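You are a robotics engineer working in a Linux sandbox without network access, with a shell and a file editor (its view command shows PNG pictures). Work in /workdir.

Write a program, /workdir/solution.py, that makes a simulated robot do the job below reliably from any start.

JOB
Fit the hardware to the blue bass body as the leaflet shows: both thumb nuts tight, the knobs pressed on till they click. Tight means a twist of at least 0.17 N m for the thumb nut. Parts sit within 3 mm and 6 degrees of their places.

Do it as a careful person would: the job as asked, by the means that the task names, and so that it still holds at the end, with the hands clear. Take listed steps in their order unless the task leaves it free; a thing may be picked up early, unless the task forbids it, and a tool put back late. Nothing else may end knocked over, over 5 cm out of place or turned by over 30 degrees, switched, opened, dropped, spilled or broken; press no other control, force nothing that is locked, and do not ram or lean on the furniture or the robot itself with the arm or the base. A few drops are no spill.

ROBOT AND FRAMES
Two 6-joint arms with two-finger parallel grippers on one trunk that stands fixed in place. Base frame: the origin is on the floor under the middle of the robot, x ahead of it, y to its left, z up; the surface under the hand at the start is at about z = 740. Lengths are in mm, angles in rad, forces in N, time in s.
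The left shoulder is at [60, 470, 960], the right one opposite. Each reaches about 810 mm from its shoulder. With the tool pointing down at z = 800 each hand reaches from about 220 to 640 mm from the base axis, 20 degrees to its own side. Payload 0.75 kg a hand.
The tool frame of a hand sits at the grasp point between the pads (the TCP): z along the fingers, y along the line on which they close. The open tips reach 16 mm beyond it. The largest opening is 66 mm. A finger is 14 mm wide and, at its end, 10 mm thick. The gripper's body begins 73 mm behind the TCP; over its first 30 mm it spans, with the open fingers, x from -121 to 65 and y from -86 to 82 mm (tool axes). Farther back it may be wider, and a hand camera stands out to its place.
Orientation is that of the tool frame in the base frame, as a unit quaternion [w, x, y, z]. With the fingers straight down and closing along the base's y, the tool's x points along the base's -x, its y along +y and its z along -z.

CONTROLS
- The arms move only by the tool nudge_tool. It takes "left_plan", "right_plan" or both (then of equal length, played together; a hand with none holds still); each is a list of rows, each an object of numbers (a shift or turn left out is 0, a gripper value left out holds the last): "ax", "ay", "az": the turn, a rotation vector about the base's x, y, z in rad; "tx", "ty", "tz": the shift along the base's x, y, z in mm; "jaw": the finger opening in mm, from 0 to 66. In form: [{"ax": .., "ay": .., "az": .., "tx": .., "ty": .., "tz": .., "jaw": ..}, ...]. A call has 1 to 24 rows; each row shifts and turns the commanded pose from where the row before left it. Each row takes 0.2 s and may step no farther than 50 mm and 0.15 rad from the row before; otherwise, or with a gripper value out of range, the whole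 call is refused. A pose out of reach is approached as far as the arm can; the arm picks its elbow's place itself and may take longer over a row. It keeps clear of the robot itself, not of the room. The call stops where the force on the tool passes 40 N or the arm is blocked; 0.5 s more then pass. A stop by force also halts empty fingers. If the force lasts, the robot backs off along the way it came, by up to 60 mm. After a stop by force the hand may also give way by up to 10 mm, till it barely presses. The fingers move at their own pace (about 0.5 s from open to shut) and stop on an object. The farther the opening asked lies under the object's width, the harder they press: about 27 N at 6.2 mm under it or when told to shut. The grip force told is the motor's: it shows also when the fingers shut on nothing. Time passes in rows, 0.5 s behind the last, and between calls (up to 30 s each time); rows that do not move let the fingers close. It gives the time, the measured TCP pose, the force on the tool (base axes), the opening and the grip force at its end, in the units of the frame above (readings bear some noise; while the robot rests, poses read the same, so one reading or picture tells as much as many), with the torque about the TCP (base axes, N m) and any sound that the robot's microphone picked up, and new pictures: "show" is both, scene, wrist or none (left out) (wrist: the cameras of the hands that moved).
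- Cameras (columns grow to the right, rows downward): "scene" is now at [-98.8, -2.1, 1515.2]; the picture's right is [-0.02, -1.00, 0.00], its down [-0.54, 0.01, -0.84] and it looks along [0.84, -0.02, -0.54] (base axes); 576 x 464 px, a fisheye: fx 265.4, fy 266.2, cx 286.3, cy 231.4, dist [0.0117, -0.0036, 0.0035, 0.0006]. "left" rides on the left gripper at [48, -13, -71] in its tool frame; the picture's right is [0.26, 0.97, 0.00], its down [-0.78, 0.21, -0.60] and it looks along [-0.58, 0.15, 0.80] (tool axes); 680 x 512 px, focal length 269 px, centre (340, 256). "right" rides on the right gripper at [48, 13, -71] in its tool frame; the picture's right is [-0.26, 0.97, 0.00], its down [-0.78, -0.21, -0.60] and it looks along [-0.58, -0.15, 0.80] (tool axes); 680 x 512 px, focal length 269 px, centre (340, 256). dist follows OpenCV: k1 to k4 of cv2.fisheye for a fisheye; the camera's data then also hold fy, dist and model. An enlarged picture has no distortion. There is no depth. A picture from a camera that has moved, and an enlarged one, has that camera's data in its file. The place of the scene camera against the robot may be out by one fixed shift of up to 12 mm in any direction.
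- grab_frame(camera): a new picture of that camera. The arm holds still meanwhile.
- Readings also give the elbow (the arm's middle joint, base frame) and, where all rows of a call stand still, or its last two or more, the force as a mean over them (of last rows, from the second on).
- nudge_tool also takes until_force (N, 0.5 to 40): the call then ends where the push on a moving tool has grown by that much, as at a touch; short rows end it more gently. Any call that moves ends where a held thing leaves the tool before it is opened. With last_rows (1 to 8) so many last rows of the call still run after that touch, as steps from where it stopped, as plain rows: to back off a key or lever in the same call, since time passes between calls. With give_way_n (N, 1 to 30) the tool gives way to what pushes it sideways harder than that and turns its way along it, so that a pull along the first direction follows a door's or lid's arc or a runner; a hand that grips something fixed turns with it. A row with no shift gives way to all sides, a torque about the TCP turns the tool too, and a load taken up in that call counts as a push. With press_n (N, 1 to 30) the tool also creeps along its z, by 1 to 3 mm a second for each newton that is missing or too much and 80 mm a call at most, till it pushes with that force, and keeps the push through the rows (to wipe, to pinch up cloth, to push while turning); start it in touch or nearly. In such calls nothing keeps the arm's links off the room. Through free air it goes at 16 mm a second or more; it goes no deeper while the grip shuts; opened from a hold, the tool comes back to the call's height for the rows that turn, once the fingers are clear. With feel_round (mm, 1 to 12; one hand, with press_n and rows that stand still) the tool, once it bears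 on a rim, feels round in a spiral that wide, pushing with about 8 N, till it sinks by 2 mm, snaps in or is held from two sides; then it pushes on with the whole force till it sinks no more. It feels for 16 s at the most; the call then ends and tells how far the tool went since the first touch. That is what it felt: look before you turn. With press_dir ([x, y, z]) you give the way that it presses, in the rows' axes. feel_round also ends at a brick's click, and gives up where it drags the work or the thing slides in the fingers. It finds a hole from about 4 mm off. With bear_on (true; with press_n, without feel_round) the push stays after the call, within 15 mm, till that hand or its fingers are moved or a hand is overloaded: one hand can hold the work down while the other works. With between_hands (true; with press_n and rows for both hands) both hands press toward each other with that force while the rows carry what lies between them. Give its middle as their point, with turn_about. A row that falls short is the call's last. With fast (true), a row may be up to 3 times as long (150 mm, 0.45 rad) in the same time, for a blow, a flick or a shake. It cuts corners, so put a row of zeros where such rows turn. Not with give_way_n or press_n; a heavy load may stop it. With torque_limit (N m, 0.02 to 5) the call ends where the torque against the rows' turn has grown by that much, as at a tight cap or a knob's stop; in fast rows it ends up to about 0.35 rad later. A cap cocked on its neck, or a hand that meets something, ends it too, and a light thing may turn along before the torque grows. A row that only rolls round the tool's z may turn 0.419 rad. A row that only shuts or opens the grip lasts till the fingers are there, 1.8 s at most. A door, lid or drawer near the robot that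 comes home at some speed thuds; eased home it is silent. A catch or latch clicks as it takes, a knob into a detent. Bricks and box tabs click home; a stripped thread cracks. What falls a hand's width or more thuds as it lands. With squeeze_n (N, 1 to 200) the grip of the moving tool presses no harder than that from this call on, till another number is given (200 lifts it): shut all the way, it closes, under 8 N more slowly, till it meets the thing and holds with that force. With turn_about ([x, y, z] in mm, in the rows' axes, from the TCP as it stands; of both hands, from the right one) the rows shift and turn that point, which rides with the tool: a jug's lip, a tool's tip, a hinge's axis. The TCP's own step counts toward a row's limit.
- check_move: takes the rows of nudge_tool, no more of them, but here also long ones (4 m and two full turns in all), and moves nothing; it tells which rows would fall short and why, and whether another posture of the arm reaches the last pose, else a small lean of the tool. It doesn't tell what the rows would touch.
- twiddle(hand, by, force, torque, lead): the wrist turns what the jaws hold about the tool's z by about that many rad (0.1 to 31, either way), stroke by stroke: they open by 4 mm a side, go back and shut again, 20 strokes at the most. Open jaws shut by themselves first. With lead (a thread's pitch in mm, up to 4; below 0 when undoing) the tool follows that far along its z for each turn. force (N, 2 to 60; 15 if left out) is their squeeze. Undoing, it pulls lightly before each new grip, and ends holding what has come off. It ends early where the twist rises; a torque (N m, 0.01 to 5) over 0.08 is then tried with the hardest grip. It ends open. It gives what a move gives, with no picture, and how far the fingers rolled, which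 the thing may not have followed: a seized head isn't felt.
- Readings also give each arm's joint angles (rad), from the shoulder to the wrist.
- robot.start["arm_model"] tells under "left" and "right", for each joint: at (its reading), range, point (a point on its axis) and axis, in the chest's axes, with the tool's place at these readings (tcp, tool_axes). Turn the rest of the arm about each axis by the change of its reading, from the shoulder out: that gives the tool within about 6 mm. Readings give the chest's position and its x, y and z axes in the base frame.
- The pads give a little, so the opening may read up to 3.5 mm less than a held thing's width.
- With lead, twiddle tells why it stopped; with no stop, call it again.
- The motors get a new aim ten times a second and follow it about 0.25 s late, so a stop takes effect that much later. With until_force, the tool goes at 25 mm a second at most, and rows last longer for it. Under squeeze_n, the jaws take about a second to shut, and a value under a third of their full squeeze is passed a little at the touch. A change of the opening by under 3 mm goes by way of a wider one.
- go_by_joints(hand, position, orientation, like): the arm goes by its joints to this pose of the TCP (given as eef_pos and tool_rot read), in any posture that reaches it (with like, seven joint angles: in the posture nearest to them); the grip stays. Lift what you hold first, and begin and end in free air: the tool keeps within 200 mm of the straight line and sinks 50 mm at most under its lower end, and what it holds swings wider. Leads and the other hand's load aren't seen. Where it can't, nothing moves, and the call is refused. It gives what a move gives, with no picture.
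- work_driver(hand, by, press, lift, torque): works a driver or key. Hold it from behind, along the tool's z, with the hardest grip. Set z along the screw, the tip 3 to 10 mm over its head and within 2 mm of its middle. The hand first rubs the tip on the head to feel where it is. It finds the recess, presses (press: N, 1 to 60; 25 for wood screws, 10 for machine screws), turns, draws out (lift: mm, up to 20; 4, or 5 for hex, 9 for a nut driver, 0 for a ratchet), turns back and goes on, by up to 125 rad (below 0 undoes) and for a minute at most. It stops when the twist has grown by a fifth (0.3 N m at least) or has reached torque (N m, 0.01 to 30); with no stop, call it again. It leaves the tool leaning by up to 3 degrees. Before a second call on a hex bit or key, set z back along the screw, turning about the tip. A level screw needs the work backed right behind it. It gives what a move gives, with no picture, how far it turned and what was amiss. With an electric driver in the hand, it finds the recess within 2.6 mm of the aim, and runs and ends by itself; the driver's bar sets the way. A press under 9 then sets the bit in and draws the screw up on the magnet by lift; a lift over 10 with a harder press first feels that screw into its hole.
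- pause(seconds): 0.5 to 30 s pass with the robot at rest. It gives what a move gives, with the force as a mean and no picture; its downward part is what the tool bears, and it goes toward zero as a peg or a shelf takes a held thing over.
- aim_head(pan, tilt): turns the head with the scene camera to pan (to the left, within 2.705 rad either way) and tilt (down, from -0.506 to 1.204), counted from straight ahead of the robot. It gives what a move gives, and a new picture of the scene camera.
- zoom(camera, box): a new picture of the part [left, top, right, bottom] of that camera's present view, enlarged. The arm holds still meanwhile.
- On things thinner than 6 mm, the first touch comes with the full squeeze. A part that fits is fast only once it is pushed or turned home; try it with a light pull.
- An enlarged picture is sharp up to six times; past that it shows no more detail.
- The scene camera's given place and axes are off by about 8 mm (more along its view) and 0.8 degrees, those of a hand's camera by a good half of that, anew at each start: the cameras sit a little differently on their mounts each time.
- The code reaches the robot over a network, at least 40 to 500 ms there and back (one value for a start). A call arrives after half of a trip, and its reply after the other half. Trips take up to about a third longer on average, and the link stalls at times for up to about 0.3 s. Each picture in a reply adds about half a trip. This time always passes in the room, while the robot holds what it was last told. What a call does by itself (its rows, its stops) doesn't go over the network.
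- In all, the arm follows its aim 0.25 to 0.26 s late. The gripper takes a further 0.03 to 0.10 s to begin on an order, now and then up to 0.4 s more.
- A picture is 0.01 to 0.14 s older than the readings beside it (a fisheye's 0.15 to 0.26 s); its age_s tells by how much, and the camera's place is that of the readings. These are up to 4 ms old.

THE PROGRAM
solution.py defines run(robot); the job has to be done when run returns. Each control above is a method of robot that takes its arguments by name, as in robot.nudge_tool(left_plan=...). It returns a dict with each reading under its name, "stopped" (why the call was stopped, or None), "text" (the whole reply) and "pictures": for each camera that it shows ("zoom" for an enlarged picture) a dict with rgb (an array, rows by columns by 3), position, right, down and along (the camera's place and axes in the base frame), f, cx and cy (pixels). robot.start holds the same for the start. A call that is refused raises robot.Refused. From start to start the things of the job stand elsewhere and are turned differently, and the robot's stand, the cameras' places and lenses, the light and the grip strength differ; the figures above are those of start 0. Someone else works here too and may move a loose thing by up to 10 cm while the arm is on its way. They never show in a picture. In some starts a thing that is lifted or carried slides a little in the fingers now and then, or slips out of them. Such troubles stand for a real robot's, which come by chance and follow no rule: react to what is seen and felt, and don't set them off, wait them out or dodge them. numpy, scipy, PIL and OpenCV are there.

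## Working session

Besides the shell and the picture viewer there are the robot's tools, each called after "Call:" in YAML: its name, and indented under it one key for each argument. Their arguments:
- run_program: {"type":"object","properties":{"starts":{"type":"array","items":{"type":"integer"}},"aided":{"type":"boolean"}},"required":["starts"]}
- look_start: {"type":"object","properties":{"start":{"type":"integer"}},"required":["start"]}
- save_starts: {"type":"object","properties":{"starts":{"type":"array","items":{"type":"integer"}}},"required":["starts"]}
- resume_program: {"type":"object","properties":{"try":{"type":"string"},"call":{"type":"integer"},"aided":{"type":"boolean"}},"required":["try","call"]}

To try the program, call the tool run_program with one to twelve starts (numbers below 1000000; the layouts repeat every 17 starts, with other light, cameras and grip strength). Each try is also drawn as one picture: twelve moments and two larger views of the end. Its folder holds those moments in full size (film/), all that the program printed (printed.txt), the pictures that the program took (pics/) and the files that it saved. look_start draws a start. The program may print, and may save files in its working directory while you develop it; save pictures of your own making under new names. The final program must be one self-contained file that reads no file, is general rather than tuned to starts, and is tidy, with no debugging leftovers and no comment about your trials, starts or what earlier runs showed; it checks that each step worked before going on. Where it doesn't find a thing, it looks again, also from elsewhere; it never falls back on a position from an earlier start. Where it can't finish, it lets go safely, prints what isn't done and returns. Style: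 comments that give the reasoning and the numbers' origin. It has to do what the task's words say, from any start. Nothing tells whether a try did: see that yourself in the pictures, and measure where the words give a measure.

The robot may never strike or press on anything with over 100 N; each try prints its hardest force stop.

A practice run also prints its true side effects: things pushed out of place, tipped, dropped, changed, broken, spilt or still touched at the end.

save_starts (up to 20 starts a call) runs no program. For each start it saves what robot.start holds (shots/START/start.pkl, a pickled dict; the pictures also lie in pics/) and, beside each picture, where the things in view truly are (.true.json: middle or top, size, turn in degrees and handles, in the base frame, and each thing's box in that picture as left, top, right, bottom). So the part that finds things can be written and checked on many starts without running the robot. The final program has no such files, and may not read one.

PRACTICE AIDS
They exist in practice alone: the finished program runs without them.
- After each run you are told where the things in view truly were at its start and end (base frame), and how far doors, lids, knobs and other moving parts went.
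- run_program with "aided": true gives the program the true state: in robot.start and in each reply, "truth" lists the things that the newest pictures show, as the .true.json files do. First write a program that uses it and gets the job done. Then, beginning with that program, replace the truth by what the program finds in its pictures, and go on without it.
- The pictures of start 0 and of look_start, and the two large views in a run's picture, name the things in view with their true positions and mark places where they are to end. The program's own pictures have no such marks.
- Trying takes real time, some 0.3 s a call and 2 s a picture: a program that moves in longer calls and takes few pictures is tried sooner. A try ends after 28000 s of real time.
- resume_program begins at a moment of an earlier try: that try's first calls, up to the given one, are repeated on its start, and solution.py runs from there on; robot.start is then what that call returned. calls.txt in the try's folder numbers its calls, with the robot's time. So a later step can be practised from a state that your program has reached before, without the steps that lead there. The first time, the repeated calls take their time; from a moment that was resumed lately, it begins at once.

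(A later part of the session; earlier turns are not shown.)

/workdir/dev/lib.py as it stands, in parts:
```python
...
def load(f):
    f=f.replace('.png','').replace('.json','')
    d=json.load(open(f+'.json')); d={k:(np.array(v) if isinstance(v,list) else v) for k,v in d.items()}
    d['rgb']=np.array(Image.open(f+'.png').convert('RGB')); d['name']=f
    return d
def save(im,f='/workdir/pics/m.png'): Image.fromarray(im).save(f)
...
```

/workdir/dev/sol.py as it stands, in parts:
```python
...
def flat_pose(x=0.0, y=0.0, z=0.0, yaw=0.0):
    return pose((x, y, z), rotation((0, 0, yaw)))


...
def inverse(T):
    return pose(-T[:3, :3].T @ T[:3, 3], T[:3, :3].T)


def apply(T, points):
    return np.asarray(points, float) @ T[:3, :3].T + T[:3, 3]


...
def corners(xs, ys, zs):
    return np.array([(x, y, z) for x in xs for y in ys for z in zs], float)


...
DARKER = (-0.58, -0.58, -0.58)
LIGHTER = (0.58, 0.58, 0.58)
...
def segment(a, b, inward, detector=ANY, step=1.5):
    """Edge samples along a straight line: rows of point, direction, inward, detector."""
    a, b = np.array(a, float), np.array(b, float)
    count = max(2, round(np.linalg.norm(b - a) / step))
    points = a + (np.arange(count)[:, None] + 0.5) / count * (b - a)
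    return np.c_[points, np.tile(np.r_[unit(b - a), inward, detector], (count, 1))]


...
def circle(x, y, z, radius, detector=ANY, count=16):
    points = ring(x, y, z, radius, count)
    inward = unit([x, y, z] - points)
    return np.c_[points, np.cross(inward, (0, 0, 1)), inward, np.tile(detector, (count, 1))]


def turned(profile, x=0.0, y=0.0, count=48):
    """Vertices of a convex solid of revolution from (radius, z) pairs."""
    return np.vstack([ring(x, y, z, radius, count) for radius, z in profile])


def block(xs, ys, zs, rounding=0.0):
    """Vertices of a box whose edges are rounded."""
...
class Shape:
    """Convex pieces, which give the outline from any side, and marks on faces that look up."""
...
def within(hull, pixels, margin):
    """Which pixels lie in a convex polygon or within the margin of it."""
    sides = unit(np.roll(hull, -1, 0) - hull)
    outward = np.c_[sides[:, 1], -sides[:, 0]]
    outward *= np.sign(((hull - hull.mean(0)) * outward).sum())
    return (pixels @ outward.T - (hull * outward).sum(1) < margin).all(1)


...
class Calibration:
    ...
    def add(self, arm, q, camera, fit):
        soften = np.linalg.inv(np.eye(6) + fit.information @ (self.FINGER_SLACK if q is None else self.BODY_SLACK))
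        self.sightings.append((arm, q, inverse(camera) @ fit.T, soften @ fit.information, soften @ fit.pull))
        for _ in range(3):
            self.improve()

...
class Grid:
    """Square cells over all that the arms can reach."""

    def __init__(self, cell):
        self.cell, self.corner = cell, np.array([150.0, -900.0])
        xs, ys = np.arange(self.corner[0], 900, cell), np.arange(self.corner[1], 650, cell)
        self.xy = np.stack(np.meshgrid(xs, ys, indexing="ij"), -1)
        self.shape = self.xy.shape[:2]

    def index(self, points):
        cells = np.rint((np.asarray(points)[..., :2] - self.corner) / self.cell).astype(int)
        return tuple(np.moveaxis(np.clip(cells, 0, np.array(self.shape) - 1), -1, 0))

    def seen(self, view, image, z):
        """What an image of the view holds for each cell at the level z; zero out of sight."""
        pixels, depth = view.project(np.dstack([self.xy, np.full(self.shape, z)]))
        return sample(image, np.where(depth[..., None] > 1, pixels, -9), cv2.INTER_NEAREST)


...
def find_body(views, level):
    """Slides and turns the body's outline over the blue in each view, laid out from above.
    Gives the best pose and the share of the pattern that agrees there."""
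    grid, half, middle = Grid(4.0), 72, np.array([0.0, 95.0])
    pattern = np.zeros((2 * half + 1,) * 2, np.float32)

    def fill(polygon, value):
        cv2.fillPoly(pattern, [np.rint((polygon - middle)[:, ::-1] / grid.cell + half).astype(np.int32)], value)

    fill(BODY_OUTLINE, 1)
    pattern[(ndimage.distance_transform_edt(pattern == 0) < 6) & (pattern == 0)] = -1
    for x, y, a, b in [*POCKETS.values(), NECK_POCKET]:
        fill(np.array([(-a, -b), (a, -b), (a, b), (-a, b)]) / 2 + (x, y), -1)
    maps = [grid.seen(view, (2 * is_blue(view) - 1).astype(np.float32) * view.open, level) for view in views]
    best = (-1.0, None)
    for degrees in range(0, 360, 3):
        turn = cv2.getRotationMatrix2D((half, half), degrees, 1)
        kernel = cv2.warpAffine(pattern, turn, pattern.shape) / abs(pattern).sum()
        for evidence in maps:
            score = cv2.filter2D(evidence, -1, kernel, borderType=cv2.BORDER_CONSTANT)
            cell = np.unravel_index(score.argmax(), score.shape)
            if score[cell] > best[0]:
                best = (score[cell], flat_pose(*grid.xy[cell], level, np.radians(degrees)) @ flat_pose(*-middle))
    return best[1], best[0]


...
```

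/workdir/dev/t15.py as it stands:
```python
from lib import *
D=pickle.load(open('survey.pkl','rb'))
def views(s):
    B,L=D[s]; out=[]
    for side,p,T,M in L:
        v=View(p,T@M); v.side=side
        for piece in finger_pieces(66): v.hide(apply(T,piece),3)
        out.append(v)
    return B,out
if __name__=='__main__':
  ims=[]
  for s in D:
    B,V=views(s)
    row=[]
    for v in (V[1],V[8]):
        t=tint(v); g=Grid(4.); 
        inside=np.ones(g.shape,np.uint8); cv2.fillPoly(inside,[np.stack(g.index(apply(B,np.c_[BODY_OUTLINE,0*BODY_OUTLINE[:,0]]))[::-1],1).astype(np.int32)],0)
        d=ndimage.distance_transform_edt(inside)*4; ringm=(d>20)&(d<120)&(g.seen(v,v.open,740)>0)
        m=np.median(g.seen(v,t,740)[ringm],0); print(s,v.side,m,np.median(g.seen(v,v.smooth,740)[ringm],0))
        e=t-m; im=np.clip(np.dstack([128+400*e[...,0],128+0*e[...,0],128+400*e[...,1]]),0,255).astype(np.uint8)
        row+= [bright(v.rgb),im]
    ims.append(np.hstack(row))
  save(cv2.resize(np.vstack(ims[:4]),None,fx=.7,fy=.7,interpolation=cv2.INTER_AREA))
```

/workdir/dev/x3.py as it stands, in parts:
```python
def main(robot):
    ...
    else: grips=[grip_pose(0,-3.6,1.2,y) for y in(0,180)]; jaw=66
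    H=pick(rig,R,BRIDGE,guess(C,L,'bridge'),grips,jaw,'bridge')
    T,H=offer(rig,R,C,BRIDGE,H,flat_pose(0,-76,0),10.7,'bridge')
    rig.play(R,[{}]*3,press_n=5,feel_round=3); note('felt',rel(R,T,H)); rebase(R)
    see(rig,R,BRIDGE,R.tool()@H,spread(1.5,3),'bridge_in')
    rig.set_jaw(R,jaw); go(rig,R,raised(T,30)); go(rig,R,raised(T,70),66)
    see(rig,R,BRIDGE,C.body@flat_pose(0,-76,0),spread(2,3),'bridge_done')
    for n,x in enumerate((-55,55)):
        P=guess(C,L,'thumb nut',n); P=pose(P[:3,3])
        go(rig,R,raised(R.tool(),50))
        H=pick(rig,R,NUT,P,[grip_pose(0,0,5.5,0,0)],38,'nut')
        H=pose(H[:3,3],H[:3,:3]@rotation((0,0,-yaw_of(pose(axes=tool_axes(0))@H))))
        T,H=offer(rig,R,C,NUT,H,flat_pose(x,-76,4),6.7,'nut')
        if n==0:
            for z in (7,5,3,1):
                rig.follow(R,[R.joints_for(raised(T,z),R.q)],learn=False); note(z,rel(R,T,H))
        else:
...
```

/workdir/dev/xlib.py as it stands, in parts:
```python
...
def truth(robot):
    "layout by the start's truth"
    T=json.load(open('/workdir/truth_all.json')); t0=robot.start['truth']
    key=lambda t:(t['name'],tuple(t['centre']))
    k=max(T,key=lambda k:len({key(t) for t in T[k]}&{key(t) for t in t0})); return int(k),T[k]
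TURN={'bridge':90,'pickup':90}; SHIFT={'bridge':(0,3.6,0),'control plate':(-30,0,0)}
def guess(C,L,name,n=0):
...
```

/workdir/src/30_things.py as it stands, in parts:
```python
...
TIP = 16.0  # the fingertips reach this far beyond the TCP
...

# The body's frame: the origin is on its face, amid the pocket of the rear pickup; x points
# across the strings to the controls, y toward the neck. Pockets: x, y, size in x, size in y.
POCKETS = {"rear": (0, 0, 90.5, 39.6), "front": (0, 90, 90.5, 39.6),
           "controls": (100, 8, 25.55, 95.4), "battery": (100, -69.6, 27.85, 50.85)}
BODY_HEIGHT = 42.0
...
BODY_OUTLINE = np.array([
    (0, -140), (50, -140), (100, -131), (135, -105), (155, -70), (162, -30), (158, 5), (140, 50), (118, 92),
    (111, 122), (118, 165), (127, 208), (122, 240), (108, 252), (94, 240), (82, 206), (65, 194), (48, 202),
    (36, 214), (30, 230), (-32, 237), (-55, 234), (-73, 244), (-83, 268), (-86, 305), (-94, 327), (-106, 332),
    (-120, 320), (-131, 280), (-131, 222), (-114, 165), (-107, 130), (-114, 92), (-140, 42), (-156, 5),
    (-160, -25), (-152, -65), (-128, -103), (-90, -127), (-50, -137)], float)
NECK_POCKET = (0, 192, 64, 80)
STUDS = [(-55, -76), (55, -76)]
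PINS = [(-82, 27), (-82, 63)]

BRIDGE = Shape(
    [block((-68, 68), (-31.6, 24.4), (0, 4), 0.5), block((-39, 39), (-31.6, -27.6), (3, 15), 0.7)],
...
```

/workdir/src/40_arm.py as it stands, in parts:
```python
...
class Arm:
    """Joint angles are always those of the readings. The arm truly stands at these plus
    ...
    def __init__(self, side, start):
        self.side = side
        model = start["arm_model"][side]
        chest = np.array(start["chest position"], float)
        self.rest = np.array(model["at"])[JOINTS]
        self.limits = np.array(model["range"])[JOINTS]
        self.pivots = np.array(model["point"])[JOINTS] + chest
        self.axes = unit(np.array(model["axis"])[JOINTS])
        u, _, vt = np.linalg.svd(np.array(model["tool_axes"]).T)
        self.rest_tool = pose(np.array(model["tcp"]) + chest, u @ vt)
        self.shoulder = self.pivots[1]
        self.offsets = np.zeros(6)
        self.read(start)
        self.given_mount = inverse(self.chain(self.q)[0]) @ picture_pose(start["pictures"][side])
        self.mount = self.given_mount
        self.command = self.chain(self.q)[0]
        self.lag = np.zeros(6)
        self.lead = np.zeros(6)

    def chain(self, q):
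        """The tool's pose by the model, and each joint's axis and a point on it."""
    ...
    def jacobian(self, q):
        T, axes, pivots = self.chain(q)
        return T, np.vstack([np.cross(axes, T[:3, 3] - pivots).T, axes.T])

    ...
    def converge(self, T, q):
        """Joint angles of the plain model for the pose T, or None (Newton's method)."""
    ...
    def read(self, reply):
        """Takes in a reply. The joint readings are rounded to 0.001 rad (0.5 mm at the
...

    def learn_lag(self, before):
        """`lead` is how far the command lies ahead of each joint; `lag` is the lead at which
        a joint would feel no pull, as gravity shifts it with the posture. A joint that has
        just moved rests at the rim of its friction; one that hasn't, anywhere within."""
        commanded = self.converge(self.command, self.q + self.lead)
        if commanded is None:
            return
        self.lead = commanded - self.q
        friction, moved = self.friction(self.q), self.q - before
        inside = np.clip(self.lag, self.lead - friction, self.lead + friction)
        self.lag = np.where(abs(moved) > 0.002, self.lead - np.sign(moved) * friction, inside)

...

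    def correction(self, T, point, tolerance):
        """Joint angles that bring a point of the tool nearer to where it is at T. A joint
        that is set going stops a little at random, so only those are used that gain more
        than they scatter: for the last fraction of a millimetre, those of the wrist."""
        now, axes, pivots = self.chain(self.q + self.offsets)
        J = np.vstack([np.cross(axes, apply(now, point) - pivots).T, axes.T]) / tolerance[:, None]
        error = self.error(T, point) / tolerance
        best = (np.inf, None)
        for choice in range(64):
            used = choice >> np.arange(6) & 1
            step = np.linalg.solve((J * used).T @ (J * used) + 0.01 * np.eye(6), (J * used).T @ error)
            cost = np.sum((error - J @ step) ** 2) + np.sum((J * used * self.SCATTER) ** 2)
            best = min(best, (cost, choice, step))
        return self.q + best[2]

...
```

```bash
cd /workdir
python3 - <<'E'
s=open('/workdir/src/40_arm.py').read()
s=s.replace('''        self.lag = np.zeros(6)
        self.lead = np.zeros(6)
''','''        self.bias = -self.sag(self.q)
''')
old=s[s.index('    def learn_lag'):s.index('    def correction')]
new='''    def sag(self, q):
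        """The twist by which the command must lead the tool to make up for the weight of the
        arm and of the lopsided hand; fitted to moves in free air."""
        T, _, pivots = self.chain(q)
        reach = (pivots[4] - self.shoulder) * (1, 1, 0)
        lever = T[:3, :3] @ (0.013, 0.014 * np.sign(self.shoulder[1]), 0.007) + 6.5e-5 * reach
        return np.r_[0, 0, 0.045 * np.linalg.norm(reach), np.cross(lever, (0, 0, 1))]

    def lag(self, q):
        """How far the command must lie ahead of each joint for it to feel no pull."""
        return np.linalg.solve(self.jacobian(q)[1], self.sag(q) + self.bias)

    def learn_lag(self, before):
        """Updates `bias`, the part of the lag that the sag leaves unexplained. A joint that
        has just moved rests at the rim of its friction; one that hasn't, anywhere within."""
        lag = self.lag(self.q)
        commanded = self.converge(self.command, self.q + lag)
        if commanded is not None:
            lead, friction, moved = commanded - self.q, self.friction(self.q), self.q - before
            inside = np.clip(lag, lead - friction, lead + friction)
            lag = np.where(abs(moved) > 0.002, lead - np.sign(moved) * friction, inside)
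            self.bias = self.jacobian(self.q)[1] @ lag - self.sag(self.q)

    def command_for(self, q, before):
        """The commanded pose that makes the joints go from `before` to q."""
        way = np.clip((q - before) / 0.001, -1, 1)
        return self.chain(q + self.lag(q) + way * self.friction(q))[0]

'''
s=s.replace(old,new)
open('/workdir/src/40_arm.py','w').write(s)

s=open('/workdir/src/30_things.py').read()
s=s[:s.index('BRIDGE = Shape(')]
s=s.replace('''# The body's frame''','''def lattice(xs, ys, zs, step=11.0):
    """Points that cover the faces of a box."""
    points = corners(*[np.linspace(a, b, int(np.ceil((b - a) / step)) + 1) for a, b in (xs, ys, zs)])
    return points[((points == points.min(0)) | (points == points.max(0))).any(1)]


# The hand in the tool's frame: the fingers' rail, the two cameras, the arm of the big one, the wrist.
HAND = np.vstack([lattice((-33, 33), (-86, 86), (-102, -73)), lattice((38, 66), (-27, 27), (-92, -62)),
                  lattice((-121, -58), (-28, 28), (-145, -90)), lattice((-70, -20), (-14, 14), (-130, -98)),
                  lattice((-32, 28), (-30, 30), (-200, -98), 20)])
PAD = np.array([3.5, 0, TIP])  # the middle of the fingertips, which are 10 mm wide there


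def finger_points(width):
    """Points over both fingers, which widen from the tip to the knuckle."""
    tip, knuckle = corners((-1.5, 3.5, 8.5), (0, 5, 10), [TIP]), corners((-29, -4, 22), (7, 20, 34), [-60])
    finger = np.vstack([tip + (knuckle - tip) * share for share in (0, 0.07, 0.15, 0.25, 0.4, 0.6, 0.8, 1)])
    return np.vstack([(finger + (0, width / 2, 0)) * (1, side, 1) for side in (1, -1)])


# The body's frame''')
s+='''

class Kind:
    """A sort of part. Its frame has the origin in its underside and x along its length.

    box: from x, to x, from y, to y, height. turns: how many turns about z leave it as it
    looks (0 for a round part). colour: brass, dark or light. The fingers close along the
    axis `across` round the point `hold`, whose z is the height of their tips. It meets
    the rim or the pins of its seat `entry` above it, and the hand takes it `depth` further."""

    def __init__(self, name, shape, box, turns, colour, across, hold, entry, depth):
        self.name, self.shape, self.turns, self.colour = name, shape, turns, colour
        self.low, self.high = np.array([box[0], box[2], 0.0]), np.array([box[1], box[3], box[4]], float)
        self.middle, self.size = (self.low + self.high) / 2, self.high - self.low
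        self.points = lattice(*zip(self.low, self.high))
        self.across, self.hold, self.width = across, np.array(hold, float), self.size[across]
        self.entry, self.depth = entry, depth


BRIDGE = Kind("bridge", Shape(
    [block((-68, 68), (-31.6, 24.4), (0, 4), 0.5), block((-39, 39), (-31.6, -27.6), (3, 15), 0.7)],
    [circle(x, 0, 4, 3.8, count=28) for x in (-55, 55)]
    + [segment((-38, y, 7), (38, y, 7), (0, 1, 0), step=4) for y in (-14.5, -11.7, 11.7, 14.5)]),
    (-68, 68, -31.6, 24.4, 15), 1, "light", 1, (0, -3.6, 1.2), 10.7, 10.7)
NUT = Kind("thumb nut", Shape([turned([(12, 4.4), (12, 14), (11, 15)])], [circle(0, 0, 15, 3.3, DARKER)], 1.0),
           (-12, 12, -12, 12, 15), 0, "brass", 1, (0, 0, 5.5), 6.7, 2.0)
SADDLE = Kind("saddle", Shape([block((-11, 11), (-7.5, 7.5), (0, 15), 1)],
                              [segment((-9, y, 15), (9, y, 15), (0, -y, 0), DARKER, 1) for y in (-1, 1)], 1.0),
              (-11, 11, -7.5, 7.5, 15), 2, "brass", 0, (0, 0, 5.5), 3.0, 3.0)
PICKUP = Kind("pickup", Shape([block((-44.5, 44.5), (-19, 19), (0, 25), 3)],
                              [circle(x, y, 25, 3.67, LIGHTER, 12) for x in (-28.5, -9.5, 9.5, 28.5) for y in (-8, 8)], 2.0),
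              (-44.5, 44.5, -19, 19, 25), 2, "dark", 1, (0, 0, 14.0), 12.3, 12.3)
REST = Kind("thumb rest", Shape([block((-30, 30), (-8, 8), (0, 15), 0.4)], [circle(x, 0, 15, 3, DARKER) for x in (-18, 18)]),
            (-30, 30, -8, 8, 15), 2, "light", 1, (0, 0, 4.0), 12.4, 12.4)
BATTERY = Kind("battery", Shape([block((-24.2, 21.2), (-13, 13), (0, 17), 1.5)],
                                [segment((9, -11, 17), (9, 11, 17), (1, 0, 0), LIGHTER, 1)]),
               (-24.2, 24.2, -13, 13, 17), 1, "light", 1, (-1.5, 0, 10.0), 19.2, 8.0)
PLATE = Kind("control plate", Shape(
    [np.vstack([turned([(19.8, 13.5), (19.8, 16)], x) for x in (-35, 95)])]
    + [turned([(3, 18.5), (3, 30.2), (2.2, 31)], x, count=16) for x in (-35, 0, 35)]),
    (-55, 115, -19.8, 19.8, 31), 1, "light", 1, (17, 0, 9.5), 13.5, 7.5)
KNOB = Kind("knob", Shape([turned([(9.85, 0), (9.85, 15), (8.45, 17.3), (5.5, 18.5), (0, 19)])], step=0.8),
            (-9.85, 9.85, -9.85, 9.85, 19), 0, "dark", 1, (0, 0, 4.5), 12.0, 12.0)


class Seat:
    """Where a part belongs, in the frame of the part it sits on (`base`) or of the body.
    `part` is the pose, in the body's frame, at which the part was found once it was fitted."""

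    def __init__(self, kind, x, y, z, degrees=0.0, base=None):
        self.kind, self.base, self.part = kind, base, None
        self.place = flat_pose(x, y, z, np.radians(degrees))

    def pose(self):
        return self.place if self.base is None else self.base.part @ self.place


def leaflet():
    """The seats in the order of the leaflet's steps 2 to 9."""
    bridge, plate = Seat(BRIDGE, 0, -76, 0), Seat(PLATE, 100, 8, -13.5, -90)
    return [bridge, Seat(NUT, -55, -76, 4), Seat(NUT, 55, -76, 4),
            *[Seat(SADDLE, x, 0, 4, 90, bridge) for x in (-28.5, -9.5, 9.5, 28.5)],
            Seat(PICKUP, 0, 0, -12.3), Seat(PICKUP, 0, 90, -12.3), Seat(REST, -82, 45, 0, 90),
            Seat(BATTERY, 100, -69.6, -19.2, -90), plate, *[Seat(KNOB, x, 0, 19, 0, plate) for x in (-35, 0, 35)]]
'''
s=s.replace('STUDS = [(-55, -76), (55, -76)]\nPINS = [(-82, 27), (-82, 63)]\n','PEGS = [(-55, -76), (55, -76), (-82, 27), (-82, 63)]  # studs and pins, up to 12.4 high\n')
open('/workdir/src/30_things.py','w').write(s)
E
cat > src/55_bench.py <<'E'


# ---------------------------------------------------------------------------
# The bench: where the body lies, what else stands on it, and how high
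# ---------------------------------------------------------------------------

BENCH = 740.0  # its height as the task gives it; the calibration refines it


class Grid:
    """Square cells over all that the arms can reach."""

    def __init__(self, cell):
        self.cell, self.corner = cell, np.array([100.0, -900.0])
        xs, ys = np.arange(self.corner[0], 900, cell), np.arange(self.corner[1], 650, cell)
        self.xy = np.stack(np.meshgrid(xs, ys, indexing="ij"), -1)
        self.shape = self.xy.shape[:2]

    def index(self, points):
        cells = np.rint((np.asarray(points)[..., :2] - self.corner) / self.cell).astype(int)
        return tuple(np.moveaxis(np.clip(cells, 0, np.array(self.shape) - 1), -1, 0))

    def polygon(self, points, convex=True):
        """The cells under a polygon, or under the convex hull of some points."""
        cells = np.rint((points[:, 1::-1] - self.corner[::-1]) / self.cell * 16).astype(np.int32)
        return cv2.fillPoly(np.zeros(self.shape, np.uint8), [cv2.convexHull(cells) if convex else cells], 1, shift=4) > 0

    def distance(self, cells):
        """Each cell's distance in mm from the nearest of the given ones."""
        return cv2.distanceTransform((~cells).astype(np.uint8), cv2.DIST_L2, 5) * self.cell

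    def seen(self, view, image, z):
        """What an image of the view holds for each cell at the level z; zero out of sight."""
        lens = np.array([[view.f, 0, view.centre[0] - 0.5], [0, view.f, view.centre[1] - 0.5], [0, 0, 1]])
        plane = np.array([[0, self.cell, self.corner[0]], [self.cell, 0, self.corner[1]], [0, 0, z], [0, 0, 1]])
        H = lens @ inverse(view.camera)[:3] @ plane
        values = cv2.warpPerspective(image, H, self.shape[::-1], flags=cv2.INTER_NEAREST | cv2.WARP_INVERSE_MAP)
        values[np.add.outer(H[2, 1] * np.arange(self.shape[0]), H[2, 0] * np.arange(self.shape[1])) + H[2, 2] < 1] = 0
        return values


def tint(colours):
    """Logarithms of red and of blue against green, which light and shade leave alone."""
    logs = np.log(colours + 3)
    return logs[..., 0] - logs[..., 1], logs[..., 2] - logs[..., 1]


def find_body(views, level):
    """Slides and turns the body's outline over the blue in each view, laid out from above.
    Gives the best pose and the share of the pattern that agrees there."""
    grid, half, middle = Grid(5.0), 58, np.array([0.0, 95.0])
    pattern = np.zeros((2 * half + 1,) * 2, np.float32)

    def fill(polygon, value):
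        cv2.fillPoly(pattern, [np.rint((polygon - middle)[:, ::-1] / grid.cell + half).astype(np.int32)], value)

    fill(BODY_OUTLINE[:, :2], 1)
    pattern[(ndimage.distance_transform_edt(pattern == 0) < 5) & (pattern == 0)] = -1
    for x, y, a, b in [*POCKETS.values(), NECK_POCKET]:
        fill(np.array([(-a, -b), (a, -b), (a, b), (-a, b)]) / 2 + (x, y), -1)
    maps = []
    for view in views:
        red, blue = tint(view.smooth)
        maps.append(grid.seen(view, np.where(blue - red > 0.5, 1, -1).astype(np.float32) * view.open, level))
    evidence = np.clip(np.sum(maps, 0) / 1.5, -1, 1)
    best = (-1.0, None)
    for degrees in range(0, 360, 3):
        turn = cv2.getRotationMatrix2D((half, half), degrees, 1)
        kernel = cv2.warpAffine(pattern, turn, pattern.shape) / abs(pattern).sum()
        score = cv2.filter2D(evidence, -1, kernel, borderType=cv2.BORDER_CONSTANT)
        cell = np.unravel_index(score.argmax(), score.shape)
        if score[cell] > best[0]:
            best = (score[cell], flat_pose(*grid.xy[cell], level, np.radians(degrees)) @ flat_pose(*-middle))
    return best[1], best[0]


class Spot:
    """Something that lies about: its middle, the direction and size of its footprint, its colour."""

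    def __init__(self, xy, z, colour):
        (x, y), (a, b), degrees = cv2.minAreaRect(xy.astype(np.float32))
        self.xy, self.middle, self.colour = xy, np.array([x, y, z]), colour
        self.yaw = np.radians(degrees + 90 * (b > a))
        self.size = np.array([max(a, b), min(a, b)])

    def unlike(self, kind):
        """How badly it matches a kind of part; below 1 is a fair match. What is hidden behind
        a thing counts to its footprint, so too large a one weighs less than too small a one."""
        excess = self.size - kind.size[:2]
        return np.sum(np.where(excess > 0, excess / 30, -excess / (6 + 0.15 * kind.size[:2]))) + (self.colour != kind.colour)


class Bench:
    """Wherever a view shows the bench's own colour, nothing stands in the line of sight. So
    several views carve out the free space, and what is left are the things, of whatever sort."""

    LEVELS = [0, 8, 16, 22, 28, 34, 45, 60, 80, 110, 150, 200]
    UNKNOWN = 400.0
    WALL_GAP = 15.0  # the bench stands about 20 mm off the walls

    def __init__(self, views, body):
        self.grid = grid = Grid(2.0)
        self.level = body[2, 3] - BODY_HEIGHT
        from_body = grid.distance(grid.polygon(apply(body, BODY_OUTLINE), False))
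        colours = [self.relative_colours(view, views, (from_body > 20) & (from_body < 120)) for view in views]
        masks = [self.bare(view, colour) for view, colour in zip(views, colours)]
        free = [sum(grid.seen(view, mask, self.level + z) for view, mask in zip(views, masks)) > 0 for z in self.LEVELS]
        self.loose = np.select(free, self.LEVELS, self.UNKNOWN)
        self.top = grid.polygon(grid.xy[self.largest(free[0])])
        beyond = grid.distance(self.top)
        front = np.cumsum(self.top, 0) == 0  # between the bench and the robot, which keeps clear of itself
        self.loose[~self.top] = np.where((beyond < self.WALL_GAP) | front & self.top.any(0), 0, self.UNKNOWN)[~self.top]
        self.loose[grid.distance(~self.top) < 5] *= ~self.top[grid.distance(~self.top) < 5]
        self.loose[from_body < 5] = 0
        solid = ndimage.binary_opening(~free[1] & (grid.distance(~self.top) > 7) & (from_body > 5), np.ones((4, 4)))
        labels, count = ndimage.label(solid)
        tops = [grid.seen(view, np.dstack([colour, view.open]), self.level + 15) for view, colour in zip(views, colours)]
        self.spots = [Spot(grid.xy[labels == k], self.level, self.colour_at(tops, labels == k))
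                      for k in range(1, count + 1) if (labels == k).sum() * grid.cell ** 2 < 12000]

    @staticmethod
    def largest(cells):
        labels = ndimage.label(cells)[0]
        return labels == 1 + np.bincount(labels.ravel())[1:].argmax()

    def relative_colours(self, view, views, round_body):
        """Red tint, blue tint and brightness against the bench as this camera renders it."""
        bench = np.vstack([self.grid.seen(other, other.smooth, self.level)[round_body & (self.grid.seen(other, other.open, self.level) > 0)]
                           for other in views if other.arm is view.arm])
        soft = cv2.GaussianBlur(view.smooth, (0, 0), 0.8)
        tints = [own - np.median(usual) for own, usual in zip(tint(soft), tint(bench))]
        return np.dstack(tints + [view.smooth.mean(2) / np.median(bench.mean(1))]).astype(np.float32)

    @staticmethod
    def bare(view, colour):
        """The pixels that show the bench. Grey things are 0.15 less green than it is; gloss
        takes up to 0.07 off it, and shadows up to two thirds of its brightness."""
        red, blue, brightness = np.moveaxis(colour, -1, 0)
        like = (abs((red + blue) / 2 + 0.02) < 0.1) & (abs(red - blue) < 0.15) & (brightness > 0.33) & (brightness < 1.8)
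        labels = ndimage.label(ndimage.binary_opening(like & (view.open > 0), np.ones((5, 5))))[0]
        return ((labels > 0) & (np.bincount(labels.ravel())[labels] > 400)).astype(np.uint8)

    @staticmethod
    def colour_at(tops, cells):
        core = ndimage.binary_erosion(cells, iterations=2)
        samples = np.vstack([top[core if core.any() else cells] for top in tops])
        red, blue, brightness = np.median(samples[samples[:, 3] >= samples[:, 3].max(), :3], 0)
        return "brass" if red - blue > 0.5 else "dark" if brightness < 1.1 and red + blue > 0 else "light"

    def take(self, spot):
        """Forgets a spot, once the part on it is known by its shape."""
        self.spots.remove(spot)
        self.loose[self.grid.distance(self.grid.polygon(spot.xy)) < 9] = 0


class Obstacles:
    """Distances from all that stands on the bench: the unknown things, the body with its
    pegs, and the known parts as (kind, pose)."""

    def __init__(self, bench, body, parts):
        grid = self.grid = bench.grid
        heights = bench.loose + bench.level
        pieces = [apply(body, turned([(3, 0), (3, 12.4)], x, y, 8)) for x, y in PEGS]
        for piece in pieces + [apply(T, piece) for kind, T in parts for piece in kind.shape.pieces]:
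            np.maximum(heights, bench.level + 2 * np.ceil((piece[:, 2].max() - bench.level) / 2 - 0.2), heights, where=grid.polygon(piece))
        np.maximum(heights, bench.level + BODY_HEIGHT, heights, where=grid.polygon(apply(body, BODY_OUTLINE), False))
        self.levels = np.unique(heights)
        self.distances = np.stack([grid.distance(heights >= z) for z in self.levels], -1)

    def around(self, points):
        """The least distance of the points from anything."""
        over = np.maximum(points[:, 2:] - self.levels, 0)
        return np.hypot(self.distances[self.grid.index(points)], over).min()

    def beside(self, points):
        """The least distance sideways, from the things that stand higher than a point."""
        return np.where(self.levels > points[:, 2:] + 0.5, self.distances[self.grid.index(points)], 99).min()
E
python3 - <<'E'
s=open('/workdir/src/30_things.py').read()
s=s.replace("(-160, -25), (-152, -65), (-128, -103), (-90, -127), (-50, -137)], float)","(-160, -25), (-152, -65), (-128, -103), (-90, -127), (-50, -137)]) @ np.eye(2, 3)")
open('/workdir/src/30_things.py','w').write(s)
E
cd dev; cat > t16.py <<'E'
from t15 import *
import time
TR=json.load(open('/workdir/truth_all.json'))
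KN={'pickup':PICKUP,'bridge':BRIDGE,'saddle':SADDLE,'block battery':BATTERY,'control plate':PLATE,'thumb rest':REST,'thumb nut':NUT,'dome knob':KNOB}
def mapimg(b):
    H=b.loose; im=cv2.applyColorMap(np.clip(np.sqrt(H)*14,0,255).astype(np.uint8),cv2.COLORMAP_TURBO)[...,::-1].copy(); im[H==0]=0; im[(H==0)&~b.top]=60
    for sp in b.spots:
        box=cv2.boxPoints(cv2.minAreaRect(sp.xy.astype(np.float32))); cv2.polylines(im,[np.stack(b.grid.index(box)[::-1],1).astype(np.int32)],True,{'brass':(255,200,0),'dark':(255,0,255),'light':(255,255,255)}[sp.colour])
    return im[::-1,::-1]
if __name__=='__main__':
  ims=[]
  for s in D:
    B,V=views(s)
    for v in V: v.arm=sys.intern(v.side)
    t0=time.time(); b=Bench(V,B); t1=time.time(); o=Obstacles(b,B,[]); print(s,round(t1-t0,1),round(time.time()-t1,2),len(b.spots),len(o.levels), find_body(V[5:],782)[0][:3,3]-B[:3,3],find_body(V[5:],782)[1])
    for t in TR[str(s)]:
        if t['name'] in KN:
            k=KN[t['name']]; sp=min(b.spots,key=lambda sp:np.linalg.norm(sp.middle[:2]-t['centre'][:2])); rank=sorted(b.spots,key=lambda q:q.unlike(k)).index(sp)
            if sp.unlike(k)>.7 or rank>=sum(x.kind is k for x in leaflet()): print('   ',k.name,sp.middle[:2]-t['centre'][:2],sp.size,sp.colour,round(sp.unlike(k),2),'rank',rank)
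    ims.append(mapimg(b))
  save(np.vstack([np.hstack(ims[k:k+2]) for k in (0,2,4)]))
E
python3 t16.py
```

```text
0 2.8 0.13 33 16 [-2.84  0.52 -0.1 ] 0.78078353
    saddle [ 5. -1.] [26. 24.] brass 0.43 rank 4
    thumb nut [ 2. -1.] [24. 20.] brass 0.42 rank 2
    knob [2. 0.] [16. 14.] dark 1.05 rank 2
    knob [ 2. -2.] [30. 14.] dark 0.98 rank 1
    knob [2. 0.] [20. 12.] dark 0.87 rank 0
2 2.3 0.11 32 16 [ 0.75 -0.85 -1.45] 0.65502954
    pickup [ 0. -3.] [84. 50.] dark 0.66 rank 2
    saddle [0. 3.] [26. 18.] light 1.23 rank 5
    knob [3. 1.] [16. 14.] dark 1.05 rank 1
    knob [ 3. -1.] [16. 12.] dark 1.27 rank 2
    knob [3. 1.] [16. 14.] dark 1.05 rank 0
6 3.2 0.12 34 16 [-0.01  0.26 -1.35] 0.7011515
    pickup [ 5.46 -6.69] [87.86 36.09] light 1.22 rank 3
    saddle [ 5. -7.] [18. 16.] brass 0.46 rank 4
    battery [  0.08 -10.62] [43.82 33.84] light 0.61 rank 1
    knob [-4. -2.] [12.  8.] dark 2.17 rank 15
    knob [-4. -5.] [18. 10.] dark 1.27 rank 2
9 2.8 0.11 31 16 [-2.84 -2.27 -0.04] 0.7346615
    pickup [-2.07  1.36] [86.61 41.44] light 1.24 rank 3
    knob [-2.  3.] [12. 12.] dark 1.72 rank 9
    knob [-1.  3.] [18. 12.] dark 1.05 rank 1
13 2.7 0.11 31 16 [ 0.56 -1.22  0.08] 0.7643331
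    saddle [-6. -1.] [24. 20.] light 1.23 rank 7
    battery [-4.23 -0.49] [61.74 36.88] light 0.81 rank 0
14 3.2 0.14 33 16 [-2.06  1.79  2.14] 0.8099068
    saddle [8. 3.] [6. 6.] brass 2.81 rank 18
    knob [-2. -2.] [18. 14.] dark 0.83 rank 3
```

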